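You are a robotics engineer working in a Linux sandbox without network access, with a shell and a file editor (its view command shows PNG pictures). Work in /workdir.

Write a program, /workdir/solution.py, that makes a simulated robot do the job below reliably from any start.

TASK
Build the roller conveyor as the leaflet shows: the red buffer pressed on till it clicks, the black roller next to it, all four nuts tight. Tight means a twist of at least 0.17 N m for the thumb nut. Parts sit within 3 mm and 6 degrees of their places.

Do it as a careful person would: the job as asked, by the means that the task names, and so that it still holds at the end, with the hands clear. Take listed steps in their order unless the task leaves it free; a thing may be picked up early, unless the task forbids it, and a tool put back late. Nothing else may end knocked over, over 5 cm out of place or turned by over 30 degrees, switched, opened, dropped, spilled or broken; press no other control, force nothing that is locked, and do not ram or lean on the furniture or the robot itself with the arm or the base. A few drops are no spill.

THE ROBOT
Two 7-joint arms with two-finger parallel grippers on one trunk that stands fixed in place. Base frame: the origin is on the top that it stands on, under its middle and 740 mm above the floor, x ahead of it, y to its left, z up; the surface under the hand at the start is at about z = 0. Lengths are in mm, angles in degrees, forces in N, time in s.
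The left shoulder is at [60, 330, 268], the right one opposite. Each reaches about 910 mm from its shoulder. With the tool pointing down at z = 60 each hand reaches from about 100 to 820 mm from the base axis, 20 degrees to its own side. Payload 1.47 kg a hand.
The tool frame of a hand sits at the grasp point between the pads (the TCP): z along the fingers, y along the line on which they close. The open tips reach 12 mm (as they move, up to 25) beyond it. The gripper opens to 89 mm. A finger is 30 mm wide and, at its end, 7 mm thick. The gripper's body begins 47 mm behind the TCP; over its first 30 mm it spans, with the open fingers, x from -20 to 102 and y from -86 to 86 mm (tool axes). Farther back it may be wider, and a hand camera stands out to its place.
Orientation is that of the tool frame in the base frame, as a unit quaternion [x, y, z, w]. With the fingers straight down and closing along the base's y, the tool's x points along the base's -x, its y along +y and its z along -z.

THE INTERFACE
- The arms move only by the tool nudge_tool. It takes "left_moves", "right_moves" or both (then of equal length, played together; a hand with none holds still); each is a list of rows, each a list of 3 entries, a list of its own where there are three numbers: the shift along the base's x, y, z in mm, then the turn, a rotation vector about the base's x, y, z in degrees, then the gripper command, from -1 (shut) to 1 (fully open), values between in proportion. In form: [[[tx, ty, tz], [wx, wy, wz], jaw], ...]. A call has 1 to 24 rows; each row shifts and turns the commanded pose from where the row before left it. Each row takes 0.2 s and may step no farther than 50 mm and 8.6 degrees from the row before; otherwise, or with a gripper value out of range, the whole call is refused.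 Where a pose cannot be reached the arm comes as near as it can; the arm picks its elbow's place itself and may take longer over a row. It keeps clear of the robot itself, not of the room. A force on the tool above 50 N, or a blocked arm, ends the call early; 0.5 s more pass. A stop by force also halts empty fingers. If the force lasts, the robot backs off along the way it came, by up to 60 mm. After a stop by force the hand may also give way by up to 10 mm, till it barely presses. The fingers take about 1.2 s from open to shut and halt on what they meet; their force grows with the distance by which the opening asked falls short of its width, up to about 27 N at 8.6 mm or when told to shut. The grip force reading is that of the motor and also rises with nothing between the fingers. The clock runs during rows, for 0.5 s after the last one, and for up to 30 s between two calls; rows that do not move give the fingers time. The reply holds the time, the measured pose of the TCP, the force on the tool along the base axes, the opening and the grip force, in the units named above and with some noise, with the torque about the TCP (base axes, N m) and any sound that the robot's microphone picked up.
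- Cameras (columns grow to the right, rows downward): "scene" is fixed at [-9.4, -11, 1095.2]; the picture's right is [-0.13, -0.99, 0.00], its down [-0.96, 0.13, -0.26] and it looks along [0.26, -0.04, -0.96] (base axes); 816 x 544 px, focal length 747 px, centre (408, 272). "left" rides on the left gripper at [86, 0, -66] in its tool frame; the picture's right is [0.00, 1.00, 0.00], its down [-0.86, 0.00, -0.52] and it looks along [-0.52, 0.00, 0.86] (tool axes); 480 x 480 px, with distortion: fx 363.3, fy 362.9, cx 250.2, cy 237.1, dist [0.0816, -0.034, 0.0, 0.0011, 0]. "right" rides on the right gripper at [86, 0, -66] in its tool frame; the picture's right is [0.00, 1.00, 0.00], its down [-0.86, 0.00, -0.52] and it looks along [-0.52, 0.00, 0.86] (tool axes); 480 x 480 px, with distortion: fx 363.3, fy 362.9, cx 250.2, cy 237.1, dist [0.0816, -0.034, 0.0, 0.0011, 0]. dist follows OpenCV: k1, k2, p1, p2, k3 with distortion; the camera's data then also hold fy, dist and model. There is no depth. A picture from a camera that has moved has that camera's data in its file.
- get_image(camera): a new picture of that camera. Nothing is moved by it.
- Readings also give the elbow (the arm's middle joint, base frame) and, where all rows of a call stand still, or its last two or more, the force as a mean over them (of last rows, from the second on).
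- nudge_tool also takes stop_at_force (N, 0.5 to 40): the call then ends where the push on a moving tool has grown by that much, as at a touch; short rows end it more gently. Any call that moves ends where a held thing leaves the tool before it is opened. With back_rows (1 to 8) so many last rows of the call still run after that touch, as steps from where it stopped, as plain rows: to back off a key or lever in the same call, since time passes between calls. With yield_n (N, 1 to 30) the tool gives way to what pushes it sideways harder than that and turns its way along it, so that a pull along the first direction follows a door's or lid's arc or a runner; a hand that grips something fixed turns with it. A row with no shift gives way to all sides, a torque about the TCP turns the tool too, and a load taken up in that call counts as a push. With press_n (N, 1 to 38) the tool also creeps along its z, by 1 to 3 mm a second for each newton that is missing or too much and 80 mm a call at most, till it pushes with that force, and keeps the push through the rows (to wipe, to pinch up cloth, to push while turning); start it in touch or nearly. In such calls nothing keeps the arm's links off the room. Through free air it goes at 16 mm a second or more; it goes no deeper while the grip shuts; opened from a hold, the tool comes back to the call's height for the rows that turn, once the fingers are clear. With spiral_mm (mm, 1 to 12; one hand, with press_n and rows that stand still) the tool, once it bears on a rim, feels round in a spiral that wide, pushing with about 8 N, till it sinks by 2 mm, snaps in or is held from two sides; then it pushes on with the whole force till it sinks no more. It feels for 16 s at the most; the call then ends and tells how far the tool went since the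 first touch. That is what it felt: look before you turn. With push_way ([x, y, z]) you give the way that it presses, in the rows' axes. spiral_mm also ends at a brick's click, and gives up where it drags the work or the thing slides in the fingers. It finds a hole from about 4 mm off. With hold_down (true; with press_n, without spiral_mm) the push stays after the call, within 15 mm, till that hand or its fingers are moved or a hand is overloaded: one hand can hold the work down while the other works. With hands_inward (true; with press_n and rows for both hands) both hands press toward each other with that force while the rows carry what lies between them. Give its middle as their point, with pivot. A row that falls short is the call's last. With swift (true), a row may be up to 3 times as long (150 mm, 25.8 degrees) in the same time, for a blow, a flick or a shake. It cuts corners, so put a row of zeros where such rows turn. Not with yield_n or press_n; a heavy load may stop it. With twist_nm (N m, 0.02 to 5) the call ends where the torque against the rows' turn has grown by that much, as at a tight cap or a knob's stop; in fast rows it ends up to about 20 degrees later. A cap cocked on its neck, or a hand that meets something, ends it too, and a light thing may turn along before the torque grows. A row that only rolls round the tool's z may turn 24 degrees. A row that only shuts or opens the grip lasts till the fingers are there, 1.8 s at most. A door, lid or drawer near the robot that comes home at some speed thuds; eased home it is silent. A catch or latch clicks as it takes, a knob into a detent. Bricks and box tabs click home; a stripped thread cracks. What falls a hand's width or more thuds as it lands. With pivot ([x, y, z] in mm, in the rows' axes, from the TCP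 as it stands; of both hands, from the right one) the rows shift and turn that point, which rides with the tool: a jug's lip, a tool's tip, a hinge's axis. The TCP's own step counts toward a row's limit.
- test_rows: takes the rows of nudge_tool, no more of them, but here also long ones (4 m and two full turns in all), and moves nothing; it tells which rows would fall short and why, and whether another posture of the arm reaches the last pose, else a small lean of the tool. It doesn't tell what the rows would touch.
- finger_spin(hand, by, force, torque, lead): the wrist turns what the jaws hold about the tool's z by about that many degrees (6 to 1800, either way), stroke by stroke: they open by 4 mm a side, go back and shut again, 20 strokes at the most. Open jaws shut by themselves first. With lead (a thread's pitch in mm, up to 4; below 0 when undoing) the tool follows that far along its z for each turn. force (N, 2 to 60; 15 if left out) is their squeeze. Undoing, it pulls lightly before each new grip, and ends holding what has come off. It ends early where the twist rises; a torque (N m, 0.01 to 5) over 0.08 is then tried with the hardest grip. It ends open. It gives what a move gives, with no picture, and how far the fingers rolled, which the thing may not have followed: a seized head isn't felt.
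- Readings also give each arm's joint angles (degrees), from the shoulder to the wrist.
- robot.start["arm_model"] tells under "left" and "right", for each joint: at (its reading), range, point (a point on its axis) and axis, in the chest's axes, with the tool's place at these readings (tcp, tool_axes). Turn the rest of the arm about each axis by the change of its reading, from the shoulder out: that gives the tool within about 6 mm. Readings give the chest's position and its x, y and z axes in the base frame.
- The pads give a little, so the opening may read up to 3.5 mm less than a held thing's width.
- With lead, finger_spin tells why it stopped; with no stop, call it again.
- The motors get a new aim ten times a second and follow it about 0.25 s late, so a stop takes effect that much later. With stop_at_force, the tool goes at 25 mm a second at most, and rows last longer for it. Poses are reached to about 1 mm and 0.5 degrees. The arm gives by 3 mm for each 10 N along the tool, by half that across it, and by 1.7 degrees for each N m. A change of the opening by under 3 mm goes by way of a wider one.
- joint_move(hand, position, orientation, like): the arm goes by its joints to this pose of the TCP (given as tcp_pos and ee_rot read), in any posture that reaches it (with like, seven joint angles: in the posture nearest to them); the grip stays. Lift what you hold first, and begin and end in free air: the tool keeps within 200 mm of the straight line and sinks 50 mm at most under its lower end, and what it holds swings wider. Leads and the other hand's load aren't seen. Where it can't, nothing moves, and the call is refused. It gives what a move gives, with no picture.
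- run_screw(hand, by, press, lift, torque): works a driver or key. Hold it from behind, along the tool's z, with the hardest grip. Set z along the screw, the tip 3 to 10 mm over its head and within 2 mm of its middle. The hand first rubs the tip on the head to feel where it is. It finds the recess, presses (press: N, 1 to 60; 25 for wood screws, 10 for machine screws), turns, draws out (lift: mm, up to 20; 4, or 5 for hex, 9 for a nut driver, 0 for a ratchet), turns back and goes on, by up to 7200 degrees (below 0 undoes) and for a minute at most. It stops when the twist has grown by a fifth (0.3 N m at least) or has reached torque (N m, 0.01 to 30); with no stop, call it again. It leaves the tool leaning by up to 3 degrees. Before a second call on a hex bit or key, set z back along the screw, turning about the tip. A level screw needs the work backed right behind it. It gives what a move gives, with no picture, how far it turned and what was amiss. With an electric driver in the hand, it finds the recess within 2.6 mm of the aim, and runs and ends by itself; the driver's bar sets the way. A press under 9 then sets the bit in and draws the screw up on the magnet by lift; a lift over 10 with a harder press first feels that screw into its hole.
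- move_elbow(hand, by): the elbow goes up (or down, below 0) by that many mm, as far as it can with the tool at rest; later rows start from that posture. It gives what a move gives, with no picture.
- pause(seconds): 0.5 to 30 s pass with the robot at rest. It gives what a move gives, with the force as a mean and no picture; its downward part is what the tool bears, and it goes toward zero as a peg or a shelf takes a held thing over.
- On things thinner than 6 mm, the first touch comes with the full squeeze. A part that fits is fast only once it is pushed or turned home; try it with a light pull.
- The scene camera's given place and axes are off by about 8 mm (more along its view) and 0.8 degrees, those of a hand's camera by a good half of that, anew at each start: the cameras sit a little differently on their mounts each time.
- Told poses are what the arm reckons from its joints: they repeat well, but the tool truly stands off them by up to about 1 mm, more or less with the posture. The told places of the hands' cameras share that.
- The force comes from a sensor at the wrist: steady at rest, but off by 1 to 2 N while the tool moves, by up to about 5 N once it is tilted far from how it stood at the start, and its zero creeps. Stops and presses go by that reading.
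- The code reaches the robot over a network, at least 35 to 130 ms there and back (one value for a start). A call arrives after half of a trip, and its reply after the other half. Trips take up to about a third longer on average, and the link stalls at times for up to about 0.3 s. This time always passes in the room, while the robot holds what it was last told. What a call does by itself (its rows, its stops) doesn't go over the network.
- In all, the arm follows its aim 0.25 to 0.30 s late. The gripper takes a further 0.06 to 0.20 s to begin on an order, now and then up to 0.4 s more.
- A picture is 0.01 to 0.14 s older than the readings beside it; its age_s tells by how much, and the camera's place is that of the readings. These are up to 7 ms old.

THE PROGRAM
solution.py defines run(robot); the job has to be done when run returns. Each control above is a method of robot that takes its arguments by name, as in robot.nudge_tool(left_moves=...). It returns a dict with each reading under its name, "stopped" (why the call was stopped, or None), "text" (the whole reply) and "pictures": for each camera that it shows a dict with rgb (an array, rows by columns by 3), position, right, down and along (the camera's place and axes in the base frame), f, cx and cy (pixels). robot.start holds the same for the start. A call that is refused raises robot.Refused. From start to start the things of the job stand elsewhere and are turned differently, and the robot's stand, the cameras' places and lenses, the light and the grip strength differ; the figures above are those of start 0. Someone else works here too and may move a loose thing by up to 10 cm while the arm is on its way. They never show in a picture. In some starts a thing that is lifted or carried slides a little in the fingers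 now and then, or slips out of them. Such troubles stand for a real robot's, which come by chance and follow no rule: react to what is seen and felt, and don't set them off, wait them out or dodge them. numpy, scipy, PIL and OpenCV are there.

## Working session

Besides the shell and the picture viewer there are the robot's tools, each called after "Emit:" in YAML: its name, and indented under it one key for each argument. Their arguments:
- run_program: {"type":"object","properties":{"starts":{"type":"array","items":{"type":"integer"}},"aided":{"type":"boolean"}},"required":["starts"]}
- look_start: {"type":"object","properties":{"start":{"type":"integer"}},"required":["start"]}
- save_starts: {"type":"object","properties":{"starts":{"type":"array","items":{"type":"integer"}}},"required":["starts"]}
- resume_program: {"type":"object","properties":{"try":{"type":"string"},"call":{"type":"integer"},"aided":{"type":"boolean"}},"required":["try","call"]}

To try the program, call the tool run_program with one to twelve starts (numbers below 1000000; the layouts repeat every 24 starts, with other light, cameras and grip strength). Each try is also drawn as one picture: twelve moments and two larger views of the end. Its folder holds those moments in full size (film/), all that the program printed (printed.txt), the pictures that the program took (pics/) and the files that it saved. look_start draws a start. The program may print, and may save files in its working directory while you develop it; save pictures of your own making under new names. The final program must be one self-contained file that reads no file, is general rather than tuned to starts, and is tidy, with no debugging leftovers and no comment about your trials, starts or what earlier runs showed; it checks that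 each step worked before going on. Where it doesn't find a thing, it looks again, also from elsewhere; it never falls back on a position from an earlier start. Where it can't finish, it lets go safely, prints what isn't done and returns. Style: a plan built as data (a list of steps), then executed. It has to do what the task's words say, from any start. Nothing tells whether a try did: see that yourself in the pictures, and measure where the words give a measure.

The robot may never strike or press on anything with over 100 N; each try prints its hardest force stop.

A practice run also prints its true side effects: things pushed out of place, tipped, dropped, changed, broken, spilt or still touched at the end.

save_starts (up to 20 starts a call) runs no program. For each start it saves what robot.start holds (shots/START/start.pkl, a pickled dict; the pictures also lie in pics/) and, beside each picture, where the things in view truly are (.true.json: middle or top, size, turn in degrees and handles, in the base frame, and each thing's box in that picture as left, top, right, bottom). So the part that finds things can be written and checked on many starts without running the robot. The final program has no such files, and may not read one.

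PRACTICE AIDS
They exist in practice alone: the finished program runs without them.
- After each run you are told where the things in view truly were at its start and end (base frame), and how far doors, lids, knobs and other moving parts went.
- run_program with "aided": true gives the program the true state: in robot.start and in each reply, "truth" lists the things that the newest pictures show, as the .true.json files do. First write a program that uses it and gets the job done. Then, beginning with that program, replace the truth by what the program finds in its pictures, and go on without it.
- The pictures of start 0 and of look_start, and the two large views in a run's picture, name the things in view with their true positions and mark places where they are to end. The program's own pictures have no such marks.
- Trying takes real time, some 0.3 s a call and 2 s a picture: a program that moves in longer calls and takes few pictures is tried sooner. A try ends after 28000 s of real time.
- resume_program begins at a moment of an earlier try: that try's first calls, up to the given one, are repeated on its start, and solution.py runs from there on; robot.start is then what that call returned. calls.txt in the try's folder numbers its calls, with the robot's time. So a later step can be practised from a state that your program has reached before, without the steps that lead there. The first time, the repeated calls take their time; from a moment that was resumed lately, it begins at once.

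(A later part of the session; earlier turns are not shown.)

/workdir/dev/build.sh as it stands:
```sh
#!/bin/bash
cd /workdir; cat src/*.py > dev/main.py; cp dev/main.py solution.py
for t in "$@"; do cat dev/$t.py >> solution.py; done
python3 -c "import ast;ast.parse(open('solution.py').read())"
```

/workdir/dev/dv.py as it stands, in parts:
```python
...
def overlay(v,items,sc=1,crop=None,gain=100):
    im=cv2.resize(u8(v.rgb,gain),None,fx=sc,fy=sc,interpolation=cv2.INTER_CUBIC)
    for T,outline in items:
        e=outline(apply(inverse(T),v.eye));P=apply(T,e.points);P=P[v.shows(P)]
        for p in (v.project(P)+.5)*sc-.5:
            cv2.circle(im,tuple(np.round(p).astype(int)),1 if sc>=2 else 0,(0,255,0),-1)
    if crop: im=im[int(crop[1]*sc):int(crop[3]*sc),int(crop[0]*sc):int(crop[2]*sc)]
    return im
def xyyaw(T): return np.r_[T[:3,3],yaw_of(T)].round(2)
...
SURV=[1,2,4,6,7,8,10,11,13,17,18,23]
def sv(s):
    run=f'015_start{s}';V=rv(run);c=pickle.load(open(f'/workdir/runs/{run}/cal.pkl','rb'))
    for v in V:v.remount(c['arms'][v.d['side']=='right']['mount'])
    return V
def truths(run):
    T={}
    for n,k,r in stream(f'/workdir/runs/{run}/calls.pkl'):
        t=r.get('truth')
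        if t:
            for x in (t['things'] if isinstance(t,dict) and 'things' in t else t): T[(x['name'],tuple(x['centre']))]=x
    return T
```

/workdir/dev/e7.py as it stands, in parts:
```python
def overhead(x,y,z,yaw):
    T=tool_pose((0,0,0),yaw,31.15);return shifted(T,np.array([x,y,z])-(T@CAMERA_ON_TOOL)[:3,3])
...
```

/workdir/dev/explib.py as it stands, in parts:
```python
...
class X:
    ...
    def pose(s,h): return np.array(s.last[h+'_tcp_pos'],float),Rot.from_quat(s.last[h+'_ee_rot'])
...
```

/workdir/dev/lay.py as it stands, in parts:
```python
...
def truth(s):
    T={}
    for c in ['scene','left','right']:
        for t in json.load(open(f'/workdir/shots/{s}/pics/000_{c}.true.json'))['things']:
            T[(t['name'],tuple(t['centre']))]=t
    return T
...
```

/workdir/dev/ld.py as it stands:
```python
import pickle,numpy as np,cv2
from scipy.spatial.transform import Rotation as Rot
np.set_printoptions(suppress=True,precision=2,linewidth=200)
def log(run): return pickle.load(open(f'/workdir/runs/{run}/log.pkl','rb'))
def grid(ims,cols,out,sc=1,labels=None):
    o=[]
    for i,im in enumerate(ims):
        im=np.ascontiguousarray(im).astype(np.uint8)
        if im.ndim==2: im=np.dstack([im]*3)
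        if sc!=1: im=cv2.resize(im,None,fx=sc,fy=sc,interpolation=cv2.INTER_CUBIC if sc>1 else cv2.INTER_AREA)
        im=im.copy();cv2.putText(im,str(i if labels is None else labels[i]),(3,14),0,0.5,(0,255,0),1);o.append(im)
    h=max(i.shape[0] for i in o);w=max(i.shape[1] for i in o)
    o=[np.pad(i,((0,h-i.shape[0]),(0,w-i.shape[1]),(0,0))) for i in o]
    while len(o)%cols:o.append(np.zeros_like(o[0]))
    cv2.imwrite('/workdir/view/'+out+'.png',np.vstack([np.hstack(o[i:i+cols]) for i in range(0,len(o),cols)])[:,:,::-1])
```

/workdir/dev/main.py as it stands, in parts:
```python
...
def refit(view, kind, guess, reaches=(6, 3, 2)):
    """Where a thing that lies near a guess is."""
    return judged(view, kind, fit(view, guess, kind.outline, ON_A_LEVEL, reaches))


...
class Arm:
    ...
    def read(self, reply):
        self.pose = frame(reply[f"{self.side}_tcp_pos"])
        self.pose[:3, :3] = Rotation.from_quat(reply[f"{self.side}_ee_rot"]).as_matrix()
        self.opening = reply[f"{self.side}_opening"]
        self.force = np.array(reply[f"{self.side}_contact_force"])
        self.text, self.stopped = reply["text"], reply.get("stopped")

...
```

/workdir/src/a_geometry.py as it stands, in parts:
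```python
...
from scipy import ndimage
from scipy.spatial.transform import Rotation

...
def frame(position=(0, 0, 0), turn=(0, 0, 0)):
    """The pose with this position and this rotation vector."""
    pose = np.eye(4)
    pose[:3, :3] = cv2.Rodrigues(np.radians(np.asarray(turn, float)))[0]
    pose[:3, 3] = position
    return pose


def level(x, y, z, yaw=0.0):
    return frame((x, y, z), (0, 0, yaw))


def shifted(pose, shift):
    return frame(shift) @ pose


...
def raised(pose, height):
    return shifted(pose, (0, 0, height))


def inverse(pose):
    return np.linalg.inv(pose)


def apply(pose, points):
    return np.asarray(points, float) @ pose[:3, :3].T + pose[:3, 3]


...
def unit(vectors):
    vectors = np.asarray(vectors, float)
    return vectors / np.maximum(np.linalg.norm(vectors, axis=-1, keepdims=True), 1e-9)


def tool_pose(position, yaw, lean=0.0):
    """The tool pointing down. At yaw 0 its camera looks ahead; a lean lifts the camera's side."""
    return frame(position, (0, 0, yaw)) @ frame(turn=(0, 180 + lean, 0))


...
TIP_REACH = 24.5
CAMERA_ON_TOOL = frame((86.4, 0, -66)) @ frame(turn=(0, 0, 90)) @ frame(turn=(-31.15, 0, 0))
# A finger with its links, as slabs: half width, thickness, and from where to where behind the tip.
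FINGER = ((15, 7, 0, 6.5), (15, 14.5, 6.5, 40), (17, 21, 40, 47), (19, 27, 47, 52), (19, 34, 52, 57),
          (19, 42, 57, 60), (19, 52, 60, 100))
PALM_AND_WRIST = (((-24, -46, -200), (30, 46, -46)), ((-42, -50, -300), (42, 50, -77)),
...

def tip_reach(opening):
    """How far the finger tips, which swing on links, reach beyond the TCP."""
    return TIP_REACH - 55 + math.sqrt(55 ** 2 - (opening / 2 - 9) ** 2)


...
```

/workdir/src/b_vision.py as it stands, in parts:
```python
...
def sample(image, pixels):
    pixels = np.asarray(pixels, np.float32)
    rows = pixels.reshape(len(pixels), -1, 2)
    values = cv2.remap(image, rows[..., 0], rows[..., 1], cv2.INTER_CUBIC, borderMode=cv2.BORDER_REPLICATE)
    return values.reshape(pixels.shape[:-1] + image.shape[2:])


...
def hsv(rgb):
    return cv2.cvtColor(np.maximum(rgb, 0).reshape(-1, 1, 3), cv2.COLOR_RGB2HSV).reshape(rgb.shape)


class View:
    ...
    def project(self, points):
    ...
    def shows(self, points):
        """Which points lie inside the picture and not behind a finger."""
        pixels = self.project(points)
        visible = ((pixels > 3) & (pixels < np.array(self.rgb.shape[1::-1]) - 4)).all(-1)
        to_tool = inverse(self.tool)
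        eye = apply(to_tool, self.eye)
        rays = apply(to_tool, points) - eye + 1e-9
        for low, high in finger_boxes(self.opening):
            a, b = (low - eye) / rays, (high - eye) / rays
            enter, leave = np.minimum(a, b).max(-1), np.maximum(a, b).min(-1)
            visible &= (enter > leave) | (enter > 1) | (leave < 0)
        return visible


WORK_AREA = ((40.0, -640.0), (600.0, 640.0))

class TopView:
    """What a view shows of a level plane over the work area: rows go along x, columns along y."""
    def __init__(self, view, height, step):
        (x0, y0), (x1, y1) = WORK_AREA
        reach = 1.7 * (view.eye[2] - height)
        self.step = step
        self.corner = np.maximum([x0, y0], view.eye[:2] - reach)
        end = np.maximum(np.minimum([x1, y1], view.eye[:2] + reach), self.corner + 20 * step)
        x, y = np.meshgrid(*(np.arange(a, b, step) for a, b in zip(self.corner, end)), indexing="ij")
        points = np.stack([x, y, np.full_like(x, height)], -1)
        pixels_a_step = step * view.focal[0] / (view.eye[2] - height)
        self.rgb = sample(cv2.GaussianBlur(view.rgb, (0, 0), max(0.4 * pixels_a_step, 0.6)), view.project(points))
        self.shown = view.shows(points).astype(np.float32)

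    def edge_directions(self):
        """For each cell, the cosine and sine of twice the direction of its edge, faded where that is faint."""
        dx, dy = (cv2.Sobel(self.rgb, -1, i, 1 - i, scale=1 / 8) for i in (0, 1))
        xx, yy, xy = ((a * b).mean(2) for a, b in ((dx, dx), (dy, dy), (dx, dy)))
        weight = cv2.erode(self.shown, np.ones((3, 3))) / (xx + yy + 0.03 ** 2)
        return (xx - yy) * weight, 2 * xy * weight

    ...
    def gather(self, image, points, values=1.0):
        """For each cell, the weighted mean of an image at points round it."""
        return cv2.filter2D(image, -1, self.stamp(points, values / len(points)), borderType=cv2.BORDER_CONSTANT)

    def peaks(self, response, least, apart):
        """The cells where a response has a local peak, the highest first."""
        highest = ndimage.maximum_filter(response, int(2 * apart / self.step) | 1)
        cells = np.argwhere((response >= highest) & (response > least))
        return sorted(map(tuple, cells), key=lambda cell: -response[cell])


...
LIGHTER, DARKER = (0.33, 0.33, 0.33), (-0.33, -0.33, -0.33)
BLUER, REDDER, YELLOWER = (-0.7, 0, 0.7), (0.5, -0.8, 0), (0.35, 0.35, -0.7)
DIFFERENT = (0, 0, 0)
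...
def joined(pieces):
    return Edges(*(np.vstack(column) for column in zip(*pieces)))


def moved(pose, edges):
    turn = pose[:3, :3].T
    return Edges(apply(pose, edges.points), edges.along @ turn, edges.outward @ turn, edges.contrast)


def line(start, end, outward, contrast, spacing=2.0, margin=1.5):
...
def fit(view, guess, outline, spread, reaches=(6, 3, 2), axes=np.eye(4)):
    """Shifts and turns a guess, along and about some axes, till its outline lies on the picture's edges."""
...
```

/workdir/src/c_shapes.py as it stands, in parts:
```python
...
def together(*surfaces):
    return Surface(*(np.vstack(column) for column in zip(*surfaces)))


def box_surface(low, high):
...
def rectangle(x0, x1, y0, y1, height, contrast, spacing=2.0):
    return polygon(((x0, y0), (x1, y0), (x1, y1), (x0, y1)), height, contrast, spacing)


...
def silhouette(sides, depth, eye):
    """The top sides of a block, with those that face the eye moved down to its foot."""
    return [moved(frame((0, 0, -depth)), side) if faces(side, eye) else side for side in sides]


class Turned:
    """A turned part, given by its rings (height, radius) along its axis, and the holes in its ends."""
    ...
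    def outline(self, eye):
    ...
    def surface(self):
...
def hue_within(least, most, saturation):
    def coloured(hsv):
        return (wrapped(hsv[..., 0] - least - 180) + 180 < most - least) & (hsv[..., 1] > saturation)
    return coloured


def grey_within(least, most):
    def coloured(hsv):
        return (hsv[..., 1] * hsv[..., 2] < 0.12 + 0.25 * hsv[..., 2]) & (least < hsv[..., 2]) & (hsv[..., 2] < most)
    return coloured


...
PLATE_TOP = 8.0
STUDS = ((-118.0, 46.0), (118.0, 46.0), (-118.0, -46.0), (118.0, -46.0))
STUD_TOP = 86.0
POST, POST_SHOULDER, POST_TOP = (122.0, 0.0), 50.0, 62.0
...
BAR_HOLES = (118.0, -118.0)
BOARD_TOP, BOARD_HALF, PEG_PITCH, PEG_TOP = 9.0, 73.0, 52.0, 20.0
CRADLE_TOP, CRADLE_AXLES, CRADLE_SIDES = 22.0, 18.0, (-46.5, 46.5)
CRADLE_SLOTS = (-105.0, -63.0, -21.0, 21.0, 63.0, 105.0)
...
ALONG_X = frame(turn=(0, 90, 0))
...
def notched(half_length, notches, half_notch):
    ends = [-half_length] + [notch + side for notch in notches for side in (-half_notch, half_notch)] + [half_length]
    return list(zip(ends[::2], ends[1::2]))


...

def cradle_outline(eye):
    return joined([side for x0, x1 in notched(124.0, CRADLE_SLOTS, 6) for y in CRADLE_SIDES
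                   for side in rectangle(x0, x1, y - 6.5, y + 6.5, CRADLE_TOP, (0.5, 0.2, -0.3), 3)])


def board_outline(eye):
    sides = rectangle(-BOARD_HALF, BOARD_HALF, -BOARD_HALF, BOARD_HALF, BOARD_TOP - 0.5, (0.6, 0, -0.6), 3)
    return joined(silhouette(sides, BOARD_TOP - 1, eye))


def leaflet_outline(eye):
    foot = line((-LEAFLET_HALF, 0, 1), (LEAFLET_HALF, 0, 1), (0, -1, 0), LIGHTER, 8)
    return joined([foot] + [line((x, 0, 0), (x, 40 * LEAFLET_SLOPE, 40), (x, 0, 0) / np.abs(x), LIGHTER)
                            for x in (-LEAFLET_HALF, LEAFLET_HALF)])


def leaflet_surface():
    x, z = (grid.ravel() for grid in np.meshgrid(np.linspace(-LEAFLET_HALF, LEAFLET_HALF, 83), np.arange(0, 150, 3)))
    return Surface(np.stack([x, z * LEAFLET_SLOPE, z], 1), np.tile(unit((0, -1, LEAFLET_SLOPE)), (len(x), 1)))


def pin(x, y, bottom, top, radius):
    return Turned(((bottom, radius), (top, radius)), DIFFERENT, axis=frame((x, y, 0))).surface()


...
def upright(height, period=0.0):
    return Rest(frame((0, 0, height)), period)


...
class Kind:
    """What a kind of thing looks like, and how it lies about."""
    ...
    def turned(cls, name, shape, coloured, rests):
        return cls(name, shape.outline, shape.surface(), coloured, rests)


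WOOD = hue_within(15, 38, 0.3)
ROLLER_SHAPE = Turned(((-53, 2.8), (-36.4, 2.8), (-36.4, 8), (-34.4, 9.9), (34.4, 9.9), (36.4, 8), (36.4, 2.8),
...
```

View /workdir/view/a.png

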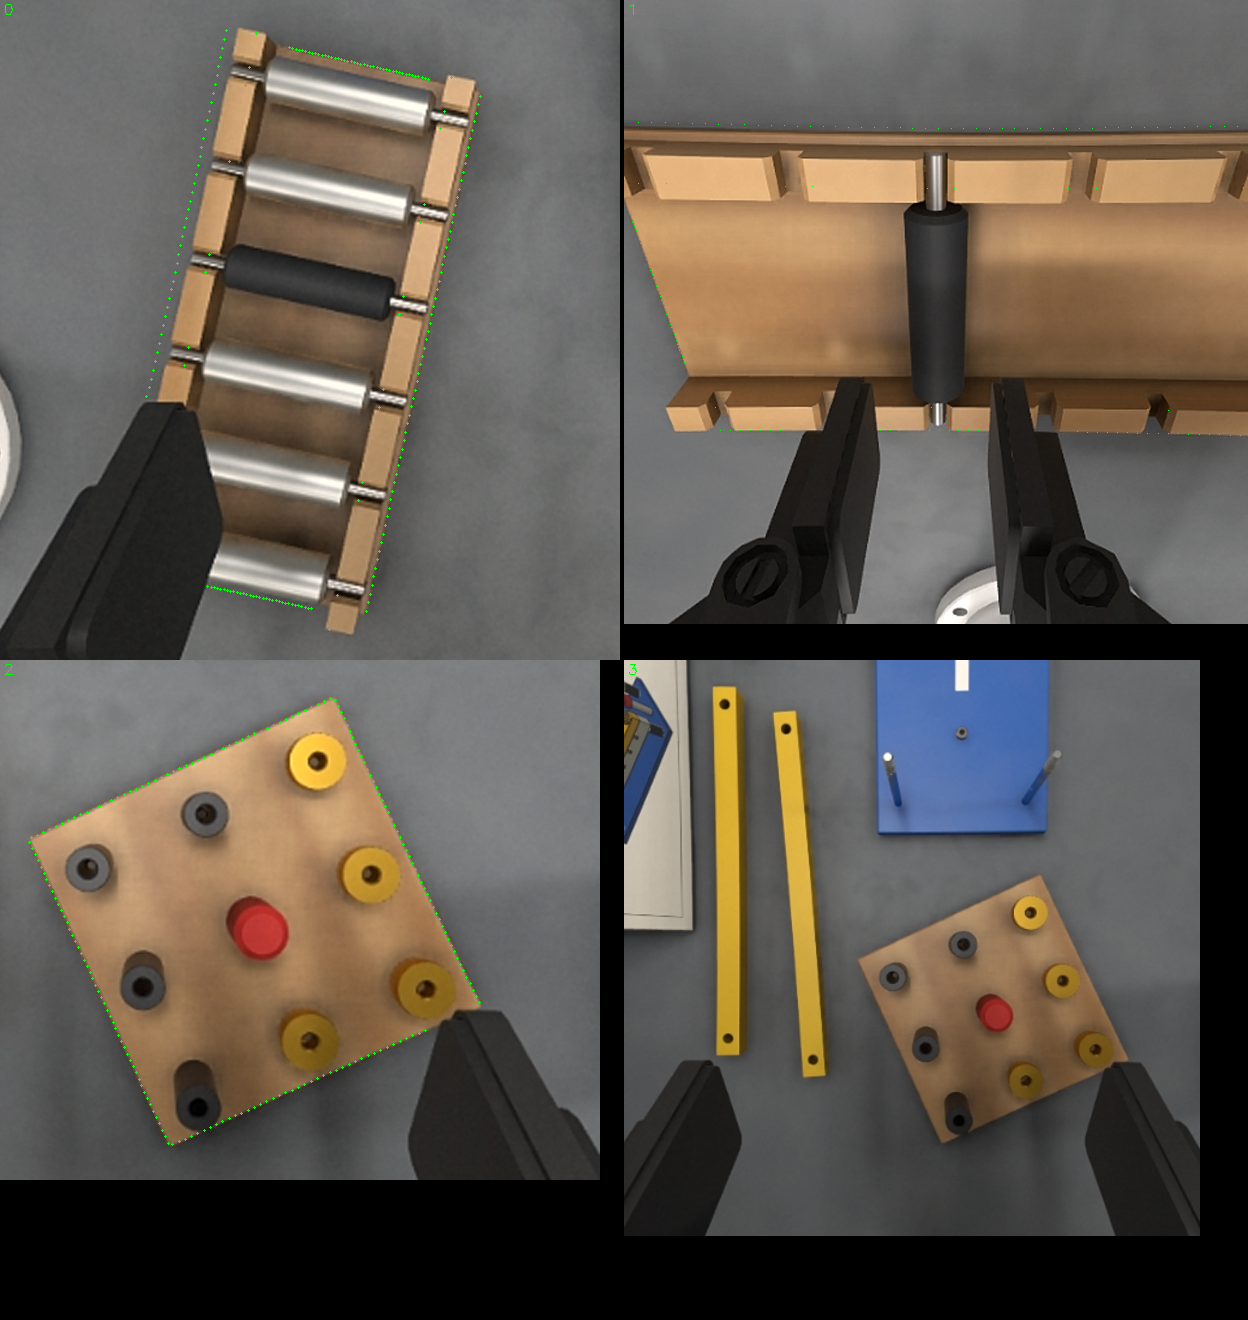

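```bash
cd /workdir && python3 - <<'E'
p='src/a_geometry.py';s=open(p).read()
s=s.replace('''def inverse(pose):''','''def at_height(pose, height):
    return raised(pose, height - pose[2, 3])


def inverse(pose):''')
s=s.replace("(19, 42, 57, 60), (19, 52, 60, 100))","(19, 41, 57, 60), (19, 47, 60, 63), (19, 53, 63, 100))")
s=s.replace("from scipy.spatial.transform import Rotation","from scipy.spatial import KDTree\nfrom scipy.spatial.transform import Rotation")
s=s.replace('''def tip_reach(opening):''','''def overhead(x, y, height, yaw):
    """The tool's pose at which its camera looks straight down from a point."""
    tool = tool_pose((0, 0, 0), yaw, CAMERA_TILT)
    return shifted(tool, (x, y, height) - (tool @ CAMERA_ON_TOOL)[:3, 3])


def tip_reach(opening):''')
s=s.replace("CAMERA_ON_TOOL = frame((86.4, 0, -66)) @ frame(turn=(0, 0, 90)) @ frame(turn=(-31.15, 0, 0))","CAMERA_TILT = 31.15\nCAMERA_ON_TOOL = frame((86.4, 0, -66), (0, 0, 90)) @ frame(turn=(-CAMERA_TILT, 0, 0))")
open(p,'w').write(s)

p='src/b_vision.py';s=open(p).read()
s=s.replace("self.shown = view.shows(points).astype(np.float32)","self.shown = cv2.resize(view.shows(points[::3, ::3]).astype(np.float32), x.shape[::-1])")
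s=s.replace("BLUER, REDDER, YELLOWER = (-0.7, 0, 0.7), (0.5, -0.8, 0), (0.35, 0.35, -0.7)","BLUER, REDDER, YELLOWER, BROWNER = (-0.7, 0, 0.7), (0.5, -0.8, 0), (0.35, 0.35, -0.7), (0.6, 0, -0.6)")
s=s.replace('''        return visible


WORK_AREA''','''        return visible


WORK_AREA''')
open(p,'w').write(s)

p='src/c_shapes.py';s=open(p).read()
a=s.index('def cradle_outline');b=s.index('def leaflet_outline')
s=s[:a]+'''def cradle_outline(eye):
    lands = [side for x0, x1 in notched(CRADLE_HALF, CRADLE_SLOTS, 6) for y in CRADLE_SIDES
             for side in rectangle(x0, x1, y - 6, y + 6, CRADLE_TOP, DIFFERENT, 4)]
    ends = [line((x, -36, CRADLE_FLOOR), (x, 36, CRADLE_FLOOR), (np.sign(x), 0, 0), BROWNER, 1.2)
            for x in (-CRADLE_HALF, CRADLE_HALF)]
    return joined(lands + silhouette(ends, CRADLE_FLOOR, eye))


def board_outline(eye):
    sides = rectangle(-BOARD_HALF, BOARD_HALF, -BOARD_HALF, BOARD_HALF, BOARD_TOP, BROWNER, 3)
    return joined(silhouette(sides, BOARD_TOP, eye))


'''+s[b:]
s=s.replace("BOARD_TOP, BOARD_HALF, PEG_PITCH, PEG_TOP = 9.0, 73.0, 52.0, 20.0","BOARD_TOP, BOARD_HALF, PEG_PITCH = 9.0, 73.7, 52.0\nPEGS = tuple((PEG_PITCH * i, PEG_PITCH * j) for i in (-1, 0, 1) for j in (-1, 0, 1))")
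s=s.replace("CRADLE_TOP, CRADLE_AXLES, CRADLE_SIDES = 22.0, 18.0, (-46.5, 46.5)","CRADLE_FLOOR, CRADLE_AXLES, CRADLE_TOP, CRADLE_HALF, CRADLE_SIDES = 5.0, 18.0, 22.0, 124.0, (-46.0, 46.0)")
s=s.replace("(x, 0, 0) / np.abs(x)","(np.sign(x), 0, 0)")
a=s.index('WOOD = hue_within')
s=s[:a]+'''WOOD = hue_within(15, 36, 0.3)
ROLLER_SHAPE = Turned(((-53, 2.8), (-36.4, 2.8), (-36.4, 8), (-34.4, 9.9), (34.4, 9.9), (36.4, 8), (36.4, 2.8),
                       (53, 2.8)), DIFFERENT, axis=ALONG_X)

PLATE = Kind("base plate", plate_outline,
             together(box_surface((-140, -62, 0), (140, 62, PLATE_TOP)), pin(*POST, PLATE_TOP, POST_TOP, 7),
                      *(pin(*stud, PLATE_TOP, STUD_TOP, 3) for stud in STUDS)),
             hue_within(200, 240, 0.3), (upright(0, 360),))
BOARD = Kind("peg board", board_outline,
             box_surface((-BOARD_HALF, -BOARD_HALF, 0), (BOARD_HALF, BOARD_HALF, BOARD_TOP)), WOOD, (upright(0, 90),))
CRADLE = Kind("roller cradle", cradle_outline,
              together(box_surface((-CRADLE_HALF, -52, 0), (CRADLE_HALF, 52, CRADLE_FLOOR)),
                       *(box_surface((-CRADLE_HALF, y - 6, 0), (CRADLE_HALF, y + 6, CRADLE_TOP))
                         for y in CRADLE_SIDES)), WOOD, (upright(0, 180),))
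LEAFLET = Kind("leaflet", leaflet_outline, leaflet_surface(), grey_within(1.1, 9), (upright(0, 360),))
SLEEVE = Kind.turned("leg sleeve", Turned(((-14.5, 8.8), (15, 8.8)), DARKER, (3.5, 3.5)), grey_within(0, 1.0),
                     (upright(15),))
NUT = Kind.turned("thumb nut", Turned(((-8, 8.1), (-3.4, 8.1), (-3.4, 11.5), (7.8, 11.5)), YELLOWER, (4, 4)),
                  hue_within(35, 60, 0.55), (upright(8),))
BUFFER = Kind.turned("red buffer", Turned(((-16, 10.9), (12.5, 10.9), (15.7, 8)), REDDER, (4.4, 0)),
                     hue_within(-15, 14, 0.5), (upright(16),))
RAIL = Kind("side rail", rail_outline, box_surface((-130, -8, -11), (130, 8, 11)), grey_within(0.6, 9),
            (upright(11, 180),))
GUIDE = Kind("guide bar", guide_outline, box_surface((-130, -8, -7), (130, 8, 7)), hue_within(36, 60, 0.55),
             (upright(7, 180),))
ROLLER = Kind.turned("steel roller", ROLLER_SHAPE, grey_within(0.7, 9), (upright(9.5, 180),))
BRAKE = Kind.turned("black roller", ROLLER_SHAPE, grey_within(0, 0.7), (upright(9.5, 180),))

# How many of each loose thing there are, the large ones first.
KIT = {BOARD: 1, CRADLE: 1, RAIL: 2, GUIDE: 2, ROLLER: 5, BRAKE: 1, BUFFER: 1, NUT: 4, SLEEVE: 4}
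# The places in the two holders, each with the parts that it may hold and their poses there.
POCKETS = {BOARD: [{kind: frame((*peg, BOARD_TOP)) @ kind.rests[0].pose for kind in (SLEEVE, NUT, BUFFER)}
                   for peg in PEGS],
           CRADLE: [{kind: level(x, 0, CRADLE_AXLES, 90) for kind in (ROLLER, BRAKE)} for x in CRADLE_SLOTS]}
# Level floors that a stray part may lie on: half their length, half their width, and their height.
FLOORS = {PLATE: (140, 62, PLATE_TOP), BOARD: (BOARD_HALF, BOARD_HALF, BOARD_TOP),
          CRADLE: (CRADLE_HALF, 40, CRADLE_FLOOR)}


'''
open(p,'w').write(s)
E
cat > src/d_finding.py <<'E'
# ---------------------------------------------------------------------------------------------
# Finding things
# ---------------------------------------------------------------------------------------------

ON_A_LEVEL = (8, 8, 0, 0, 0, 5)


class Sighting(NamedTuple):
    """A pose, with the shares of the outline that fits, of the surface that has its colour and that is in view."""
    pose: np.ndarray
    quality: float
    colour: float
    shown: float

    @property
    def likeness(self):
        return self.quality * self.colour

    @property
    def score(self):
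        return self.likeness * self.shown


def judged(view, kind, pose, quality=1.0):
    points, normals = apply(pose, kind.surface.points), kind.surface.normals @ pose[:3, :3].T
    facing = (normals * unit(view.eye - points)).sum(1)
    shown = view.shows(points) & (facing > 0.2)
    if not shown.any():
        return Sighting(pose, 0.0, 0.0, 0.0)
    coloured = kind.coloured(hsv(sample(view.rgb, view.project(points[shown]))))
    return Sighting(pose, quality, np.average(coloured, weights=facing[shown]), shown.sum() / (facing > 0.2).sum())


def refit(view, kind, guess, reaches=(6, 3, 2)):
    """Where a thing that lies near a guess is."""
    return judged(view, kind, *fit(view, guess, kind.outline, ON_A_LEVEL, reaches))


def likely_poses(view, kind, rest, most):
    """Where on the table a view has edges that run as the thing's do, with its colour between them."""
    edges = moved(rest.pose, kind.outline(apply(inverse(rest.pose), (0.0, 0.0, 5000.0))))
    height = np.median(edges.points[:, 2])
    body = apply(rest.pose, kind.surface.points[kind.surface.normals @ rest.pose[2, :3] > 0.4])
    body = body[np.abs(body[:, 2] - height) < 25]
    size = np.linalg.norm(edges.points[:, :2], axis=1).max()
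    top = TopView(view, height, np.clip(size / 25, 1.2, 3.5))
    directions = [cv2.GaussianBlur(image, (0, 0), 0.7) for image in top.edge_directions()]
    colour = kind.coloured(hsv(top.rgb)) * top.shown
    best, best_yaw = np.zeros_like(colour), np.zeros_like(colour)
    for yaw in np.linspace(0, rest.period, math.ceil(math.radians(rest.period) * size / top.step / 2) + 1):
        turn = level(0, 0, 0, yaw)
        points, along = apply(turn, edges.points), unit(apply(turn, edges.along)[:, :2])
        agreement = (top.gather(directions[0], points, along[:, 1] ** 2 - along[:, 0] ** 2)
                     + top.gather(directions[1], points, -2 * along[:, 0] * along[:, 1]))
        response = agreement * top.gather(colour, apply(turn, body))
        best_yaw[response > best] = yaw
        best = np.maximum(best, response)
    return [level(*(top.corner + top.step * np.array(cell)), 0, best_yaw[cell]) @ rest.pose
            for cell in top.peaks(best, 0.05, 9)[:most]]


@dataclass(eq=False)
class Thing:
    kind: Kind
    pose: np.ndarray
    holder: "Thing" = None

    @property
    def points(self):
        return apply(self.pose, self.kind.surface.points)


class Bench:
    """What is known of the table: the fixed things, among them the parts already built in, and the loose ones."""

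    def __init__(self):
        self.fixed, self.loose = [], []

    def all_of(self, kind):
        return [thing for thing in self.fixed + self.loose if thing.kind is kind]

    def lying_about(self, kind):
        return [thing for thing in self.loose if thing.kind is kind]

    def contents(self, holder):
        return [thing for thing in self.loose if thing.holder is holder]

    def missing(self, kind):
        return KIT.get(kind, 1) - len(self.all_of(kind))

    def obstacles(self, *without):
        return np.vstack([np.zeros((0, 3))] + [t.points for t in self.fixed + self.loose if t not in without])

    def floor_under(self, pose):
        for kind, (half_length, half_width, height) in FLOORS.items():
            for thing in self.all_of(kind):
                x, y, _ = apply(inverse(thing.pose), pose[:3, 3])
                if abs(x) < half_length and abs(y) < half_width:
                    return height
        return 0.0

    def has_room(self, thing):
        """Whether a thing can be there, and is neither a part of another nor a drawing on the leaflet."""
        if any(apply(inverse(leaflet.pose), thing.pose[:3, 3])[1] > 0 for leaflet in self.all_of(LEAFLET)):
            return False
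        floors = [other for kind in FLOORS for other in self.all_of(kind)]
        others = self.obstacles() if thing.kind in FLOORS else self.obstacles(*floors)
        return len(others) == 0 or np.mean(KDTree(others[:, :2]).query(thing.points[:, :2])[0] < 3) < 0.3

    def sightings(self, view, kind):
        for rest in kind.rests:
            for guess in likely_poses(view, kind, rest, 8):
                ray = view.eye - guess[:3, 3]
                guess = shifted(guess, ray / ray[2] * self.floor_under(guess))
                if self.has_room(Thing(kind, guess)):
                    yield refit(view, kind, guess)

    def seek(self, views, kind, least=0.25):
        """Notes the best sightings of a kind of thing, as many as are missing."""
        found = [s for view in views for s in self.sightings(view, kind)] if self.missing(kind) > 0 else []
        for sighting in sorted(found, key=lambda s: -s.score):
            thing = Thing(kind, sighting.pose)
            if self.missing(kind) > 0 and sighting.score > least and self.has_room(thing):
                (self.loose if kind in KIT else self.fixed).append(thing)
                if kind in POCKETS:
                    self.look_into(views, thing)

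    def look_into(self, views, holder):
        """Notes which parts lie in a holder's pockets, by their colours."""
        for pocket in POCKETS[holder.kind]:
            seen = [(judged(view, kind, holder.pose @ pose), kind) for view in views for kind, pose in pocket.items()]
            sighting, kind = max(seen, key=lambda pair: pair[0].score)
            if sighting.score > 0.45 and self.missing(kind) > 0:
                self.loose.append(Thing(kind, sighting.pose, holder))


E
cd dev; ./build.sh; cat > t5.py <<'E'
from dv import *
import time,sys,lay
NAMES={'leg sleeve':SLEEVE,'thumb nut':NUT,'red buffer':BUFFER,'side rail':RAIL,'guide bar':GUIDE,'steel roller':ROLLER,'brake roller':BRAKE}
for s in SURV[:int(sys.argv[1])]:
    V=sv(s);T=lay.truth(s);V=[V[i] for i in (0,1,8,9)];b=Bench();t=time.time();tt=[]
    for k in (PLATE,LEAFLET,BOARD,CRADLE,RAIL,GUIDE):
        b.seek(V[1:2] if k is PLATE else V,k,0.1);tt.append(round(time.time()-t,1))
    err={}
    for x in T.values():
        if x['name'] in NAMES:
            e=min([np.linalg.norm(th.pose[:3,3]-x['centre']) for th in b.all_of(NAMES[x['name']])]+[99]);err[x['name']]=max(err.get(x['name'],0),round(e,1))
    print(s,tt,{k.name:b.missing(k) for k in KIT if b.missing(k)},[float(e) for e in err.values()],[xyyaw(t.pose).tolist() for t in b.fixed])
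E
time python3 t5.py 12 2>&1
```

```text
1 [1.2, 7.4, 8.3, 10.1, 12.2, 14.2] {'peg board': 1, 'roller cradle': 1, 'side rail': 1, 'guide bar': 1, 'steel roller': 5, 'black roller': 1, 'red buffer': 1, 'thumb nut': 4, 'leg sleeve': 4} [99.0, 86.5, 54.1, 99.0, 99.0, 99.0] [[301.66, 44.82, 0.0, -89.95], [419.51, -64.63, 0.0, 82.55]]
2 [1.3, 7.6, 8.7, 10.5, 12.8, 14.8] {'roller cradle': 1, 'guide bar': 1, 'steel roller': 5, 'black roller': 1, 'red buffer': 1, 'thumb nut': 4, 'leg sleeve': 2} [99.0, 0.9, 69.5, 99.0, 99.0, 99.0] [[301.38, 44.88, 0.0, -90.0], [195.95, 193.9, 0.0, -0.76]]
4 [1.3, 7.8, 9.1, 11.3, 13.8, 15.8] {'thumb nut': 1} [1.1, 1.0, 0.6, 0.4, 0.6, 51.8] [[302.16, 44.62, 0.0, -89.92]]
6 [1.2, 7.1, 8.0, 9.6, 11.6, 13.6] {'peg board': 1, 'roller cradle': 1, 'side rail': 1, 'steel roller': 5, 'black roller': 1, 'red buffer': 1, 'thumb nut': 4, 'leg sleeve': 4} [99.0, 46.3, 1.0, 99.0, 99.0, 99.0] [[301.69, 44.11, 0.0, -89.99], [411.43, -60.0, 0.0, 90.39]]
7 [1.1, 7.1, 8.1, 9.8, 12.0, 14.0] {'roller cradle': 1, 'guide bar': 1, 'steel roller': 5, 'black roller': 1, 'red buffer': 1, 'thumb nut': 4} [99.0, 1.0, 99.0, 99.0, 99.0, 99.0] [[303.21, 44.13, 0.0, -89.97], [194.87, 190.21, 0.0, 0.52]]
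8 [1.2, 7.2, 8.2, 9.9, 12.1, 14.0] {'roller cradle': 1, 'steel roller': 5, 'black roller': 1, 'red buffer': 1, 'thumb nut': 4} [99.0, 1.1, 74.4, 99.0, 99.0, 99.0] [[300.94, 45.24, 0.0, -89.96], [189.15, 193.84, 0.0, -1.72]]
10 [1.2, 7.2, 8.7, 11.2, 14.1, 16.6] {} [0.9, 0.3, 0.4, 2.7, 2.0, 0.8] [[302.24, 44.95, 0.0, -90.03]]
11 [1.4, 8.8, 10.3, 12.9, 15.7, 18.2] {'thumb nut': 1} [1.0, 0.3, 0.8, 1.2, 1.2, 51.5] [[301.7, 44.62, 0.0, -89.97]]
13 [1.4, 8.7, 9.9, 11.9, 14.4, 16.6] {'roller cradle': 1, 'guide bar': 1, 'steel roller': 5, 'black roller': 1, 'red buffer': 1, 'thumb nut': 4, 'leg sleeve': 1} [99.0, 1.2, 99.0, 99.0, 99.0, 99.0] [[302.55, 44.09, 0.0, -90.07], [201.62, 190.49, 0.0, 0.54]]
17 [1.4, 8.2, 9.7, 12.4, 15.1, 17.5] {} [1.0, 1.0, 0.7, 1.8, 0.7, 1.5] [[302.16, 44.76, 0.0, -89.87]]
18 [1.4, 9.1, 10.2, 12.2, 14.6, 16.9] {'peg board': 1, 'roller cradle': 1, 'side rail': 1, 'guide bar': 1, 'steel roller': 5, 'black roller': 1, 'red buffer': 1, 'thumb nut': 4, 'leg sleeve': 4} [99.0, 44.7, 84.9, 99.0, 99.0, 99.0] [[302.15, 44.41, 0.0, -89.97], [437.68, -244.71, 0.0, 92.71]]
23 [1.4, 8.5, 9.5, 11.4, 13.8, 15.9] {'peg board': 1, 'roller cradle': 1, 'guide bar': 1, 'steel roller': 5, 'black roller': 1, 'red buffer': 1, 'thumb nut': 4, 'leg sleeve': 4} [99.0, 56.9, 96.3, 99.0, 99.0, 99.0] [[302.34, 44.43, 0.0, -89.97], [433.06, -57.73, 0.0, 90.47]]
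real	3m9.789s
user	3m9.589s
sys	0m0.228s
```

```bash
cd /workdir/dev && cat > t4.py <<'E'
from dv import *
import glob
for r in ('003_start0','004_start0','004_start3','004_start5','009_start21','015_start1','015_start4'):
    try:
        for t in truths(r).values():
            if t['name'] not in ('leg sleeve','thumb nut','side rail','guide bar','steel roller','brake roller'):print(r,{k:v for k,v in t.items() if k!='box'})
    except Exception as e:print(r,type(e))
V=sv(4);ims=[]
for i in (0,1,8):
    for T in (level(500,45,0,-90),):
        f=fit(V[i],T,LEAFLET.outline,(8,20,0,0,0,3),(16,8,4,2));print(i,xyyaw(f.pose),f.quality,judged(V[i],LEAFLET,f.pose)[2:])
        ims.append(overlay(V[i],[(f.pose,LEAFLET.outline)],2,(0,0,200,400) if i<8 else (280,0,480,400),90))
grid(ims,3,'a')
E
python3 t4.py 2>&1 | cut -c1-220
```

```text
003_start0 <class 'FileNotFoundError'>
004_start0 <class 'FileNotFoundError'>
004_start3 <class 'FileNotFoundError'>
004_start5 <class 'FileNotFoundError'>
0 [507.21  39.28   0.   -89.52] 0.9166666666666666 (np.float64(0.7050305818187605), np.float64(0.11903614457831325))
1 [506.86  35.58   0.   -89.57] 0.3333333333333333 (np.float64(0.5343943513731875), np.float64(0.2551807228915663))
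8 [507.51  40.26   0.   -89.59] 0.6428571428571429 (np.float64(0.5387788512482036), np.float64(0.04409638554216867))
```

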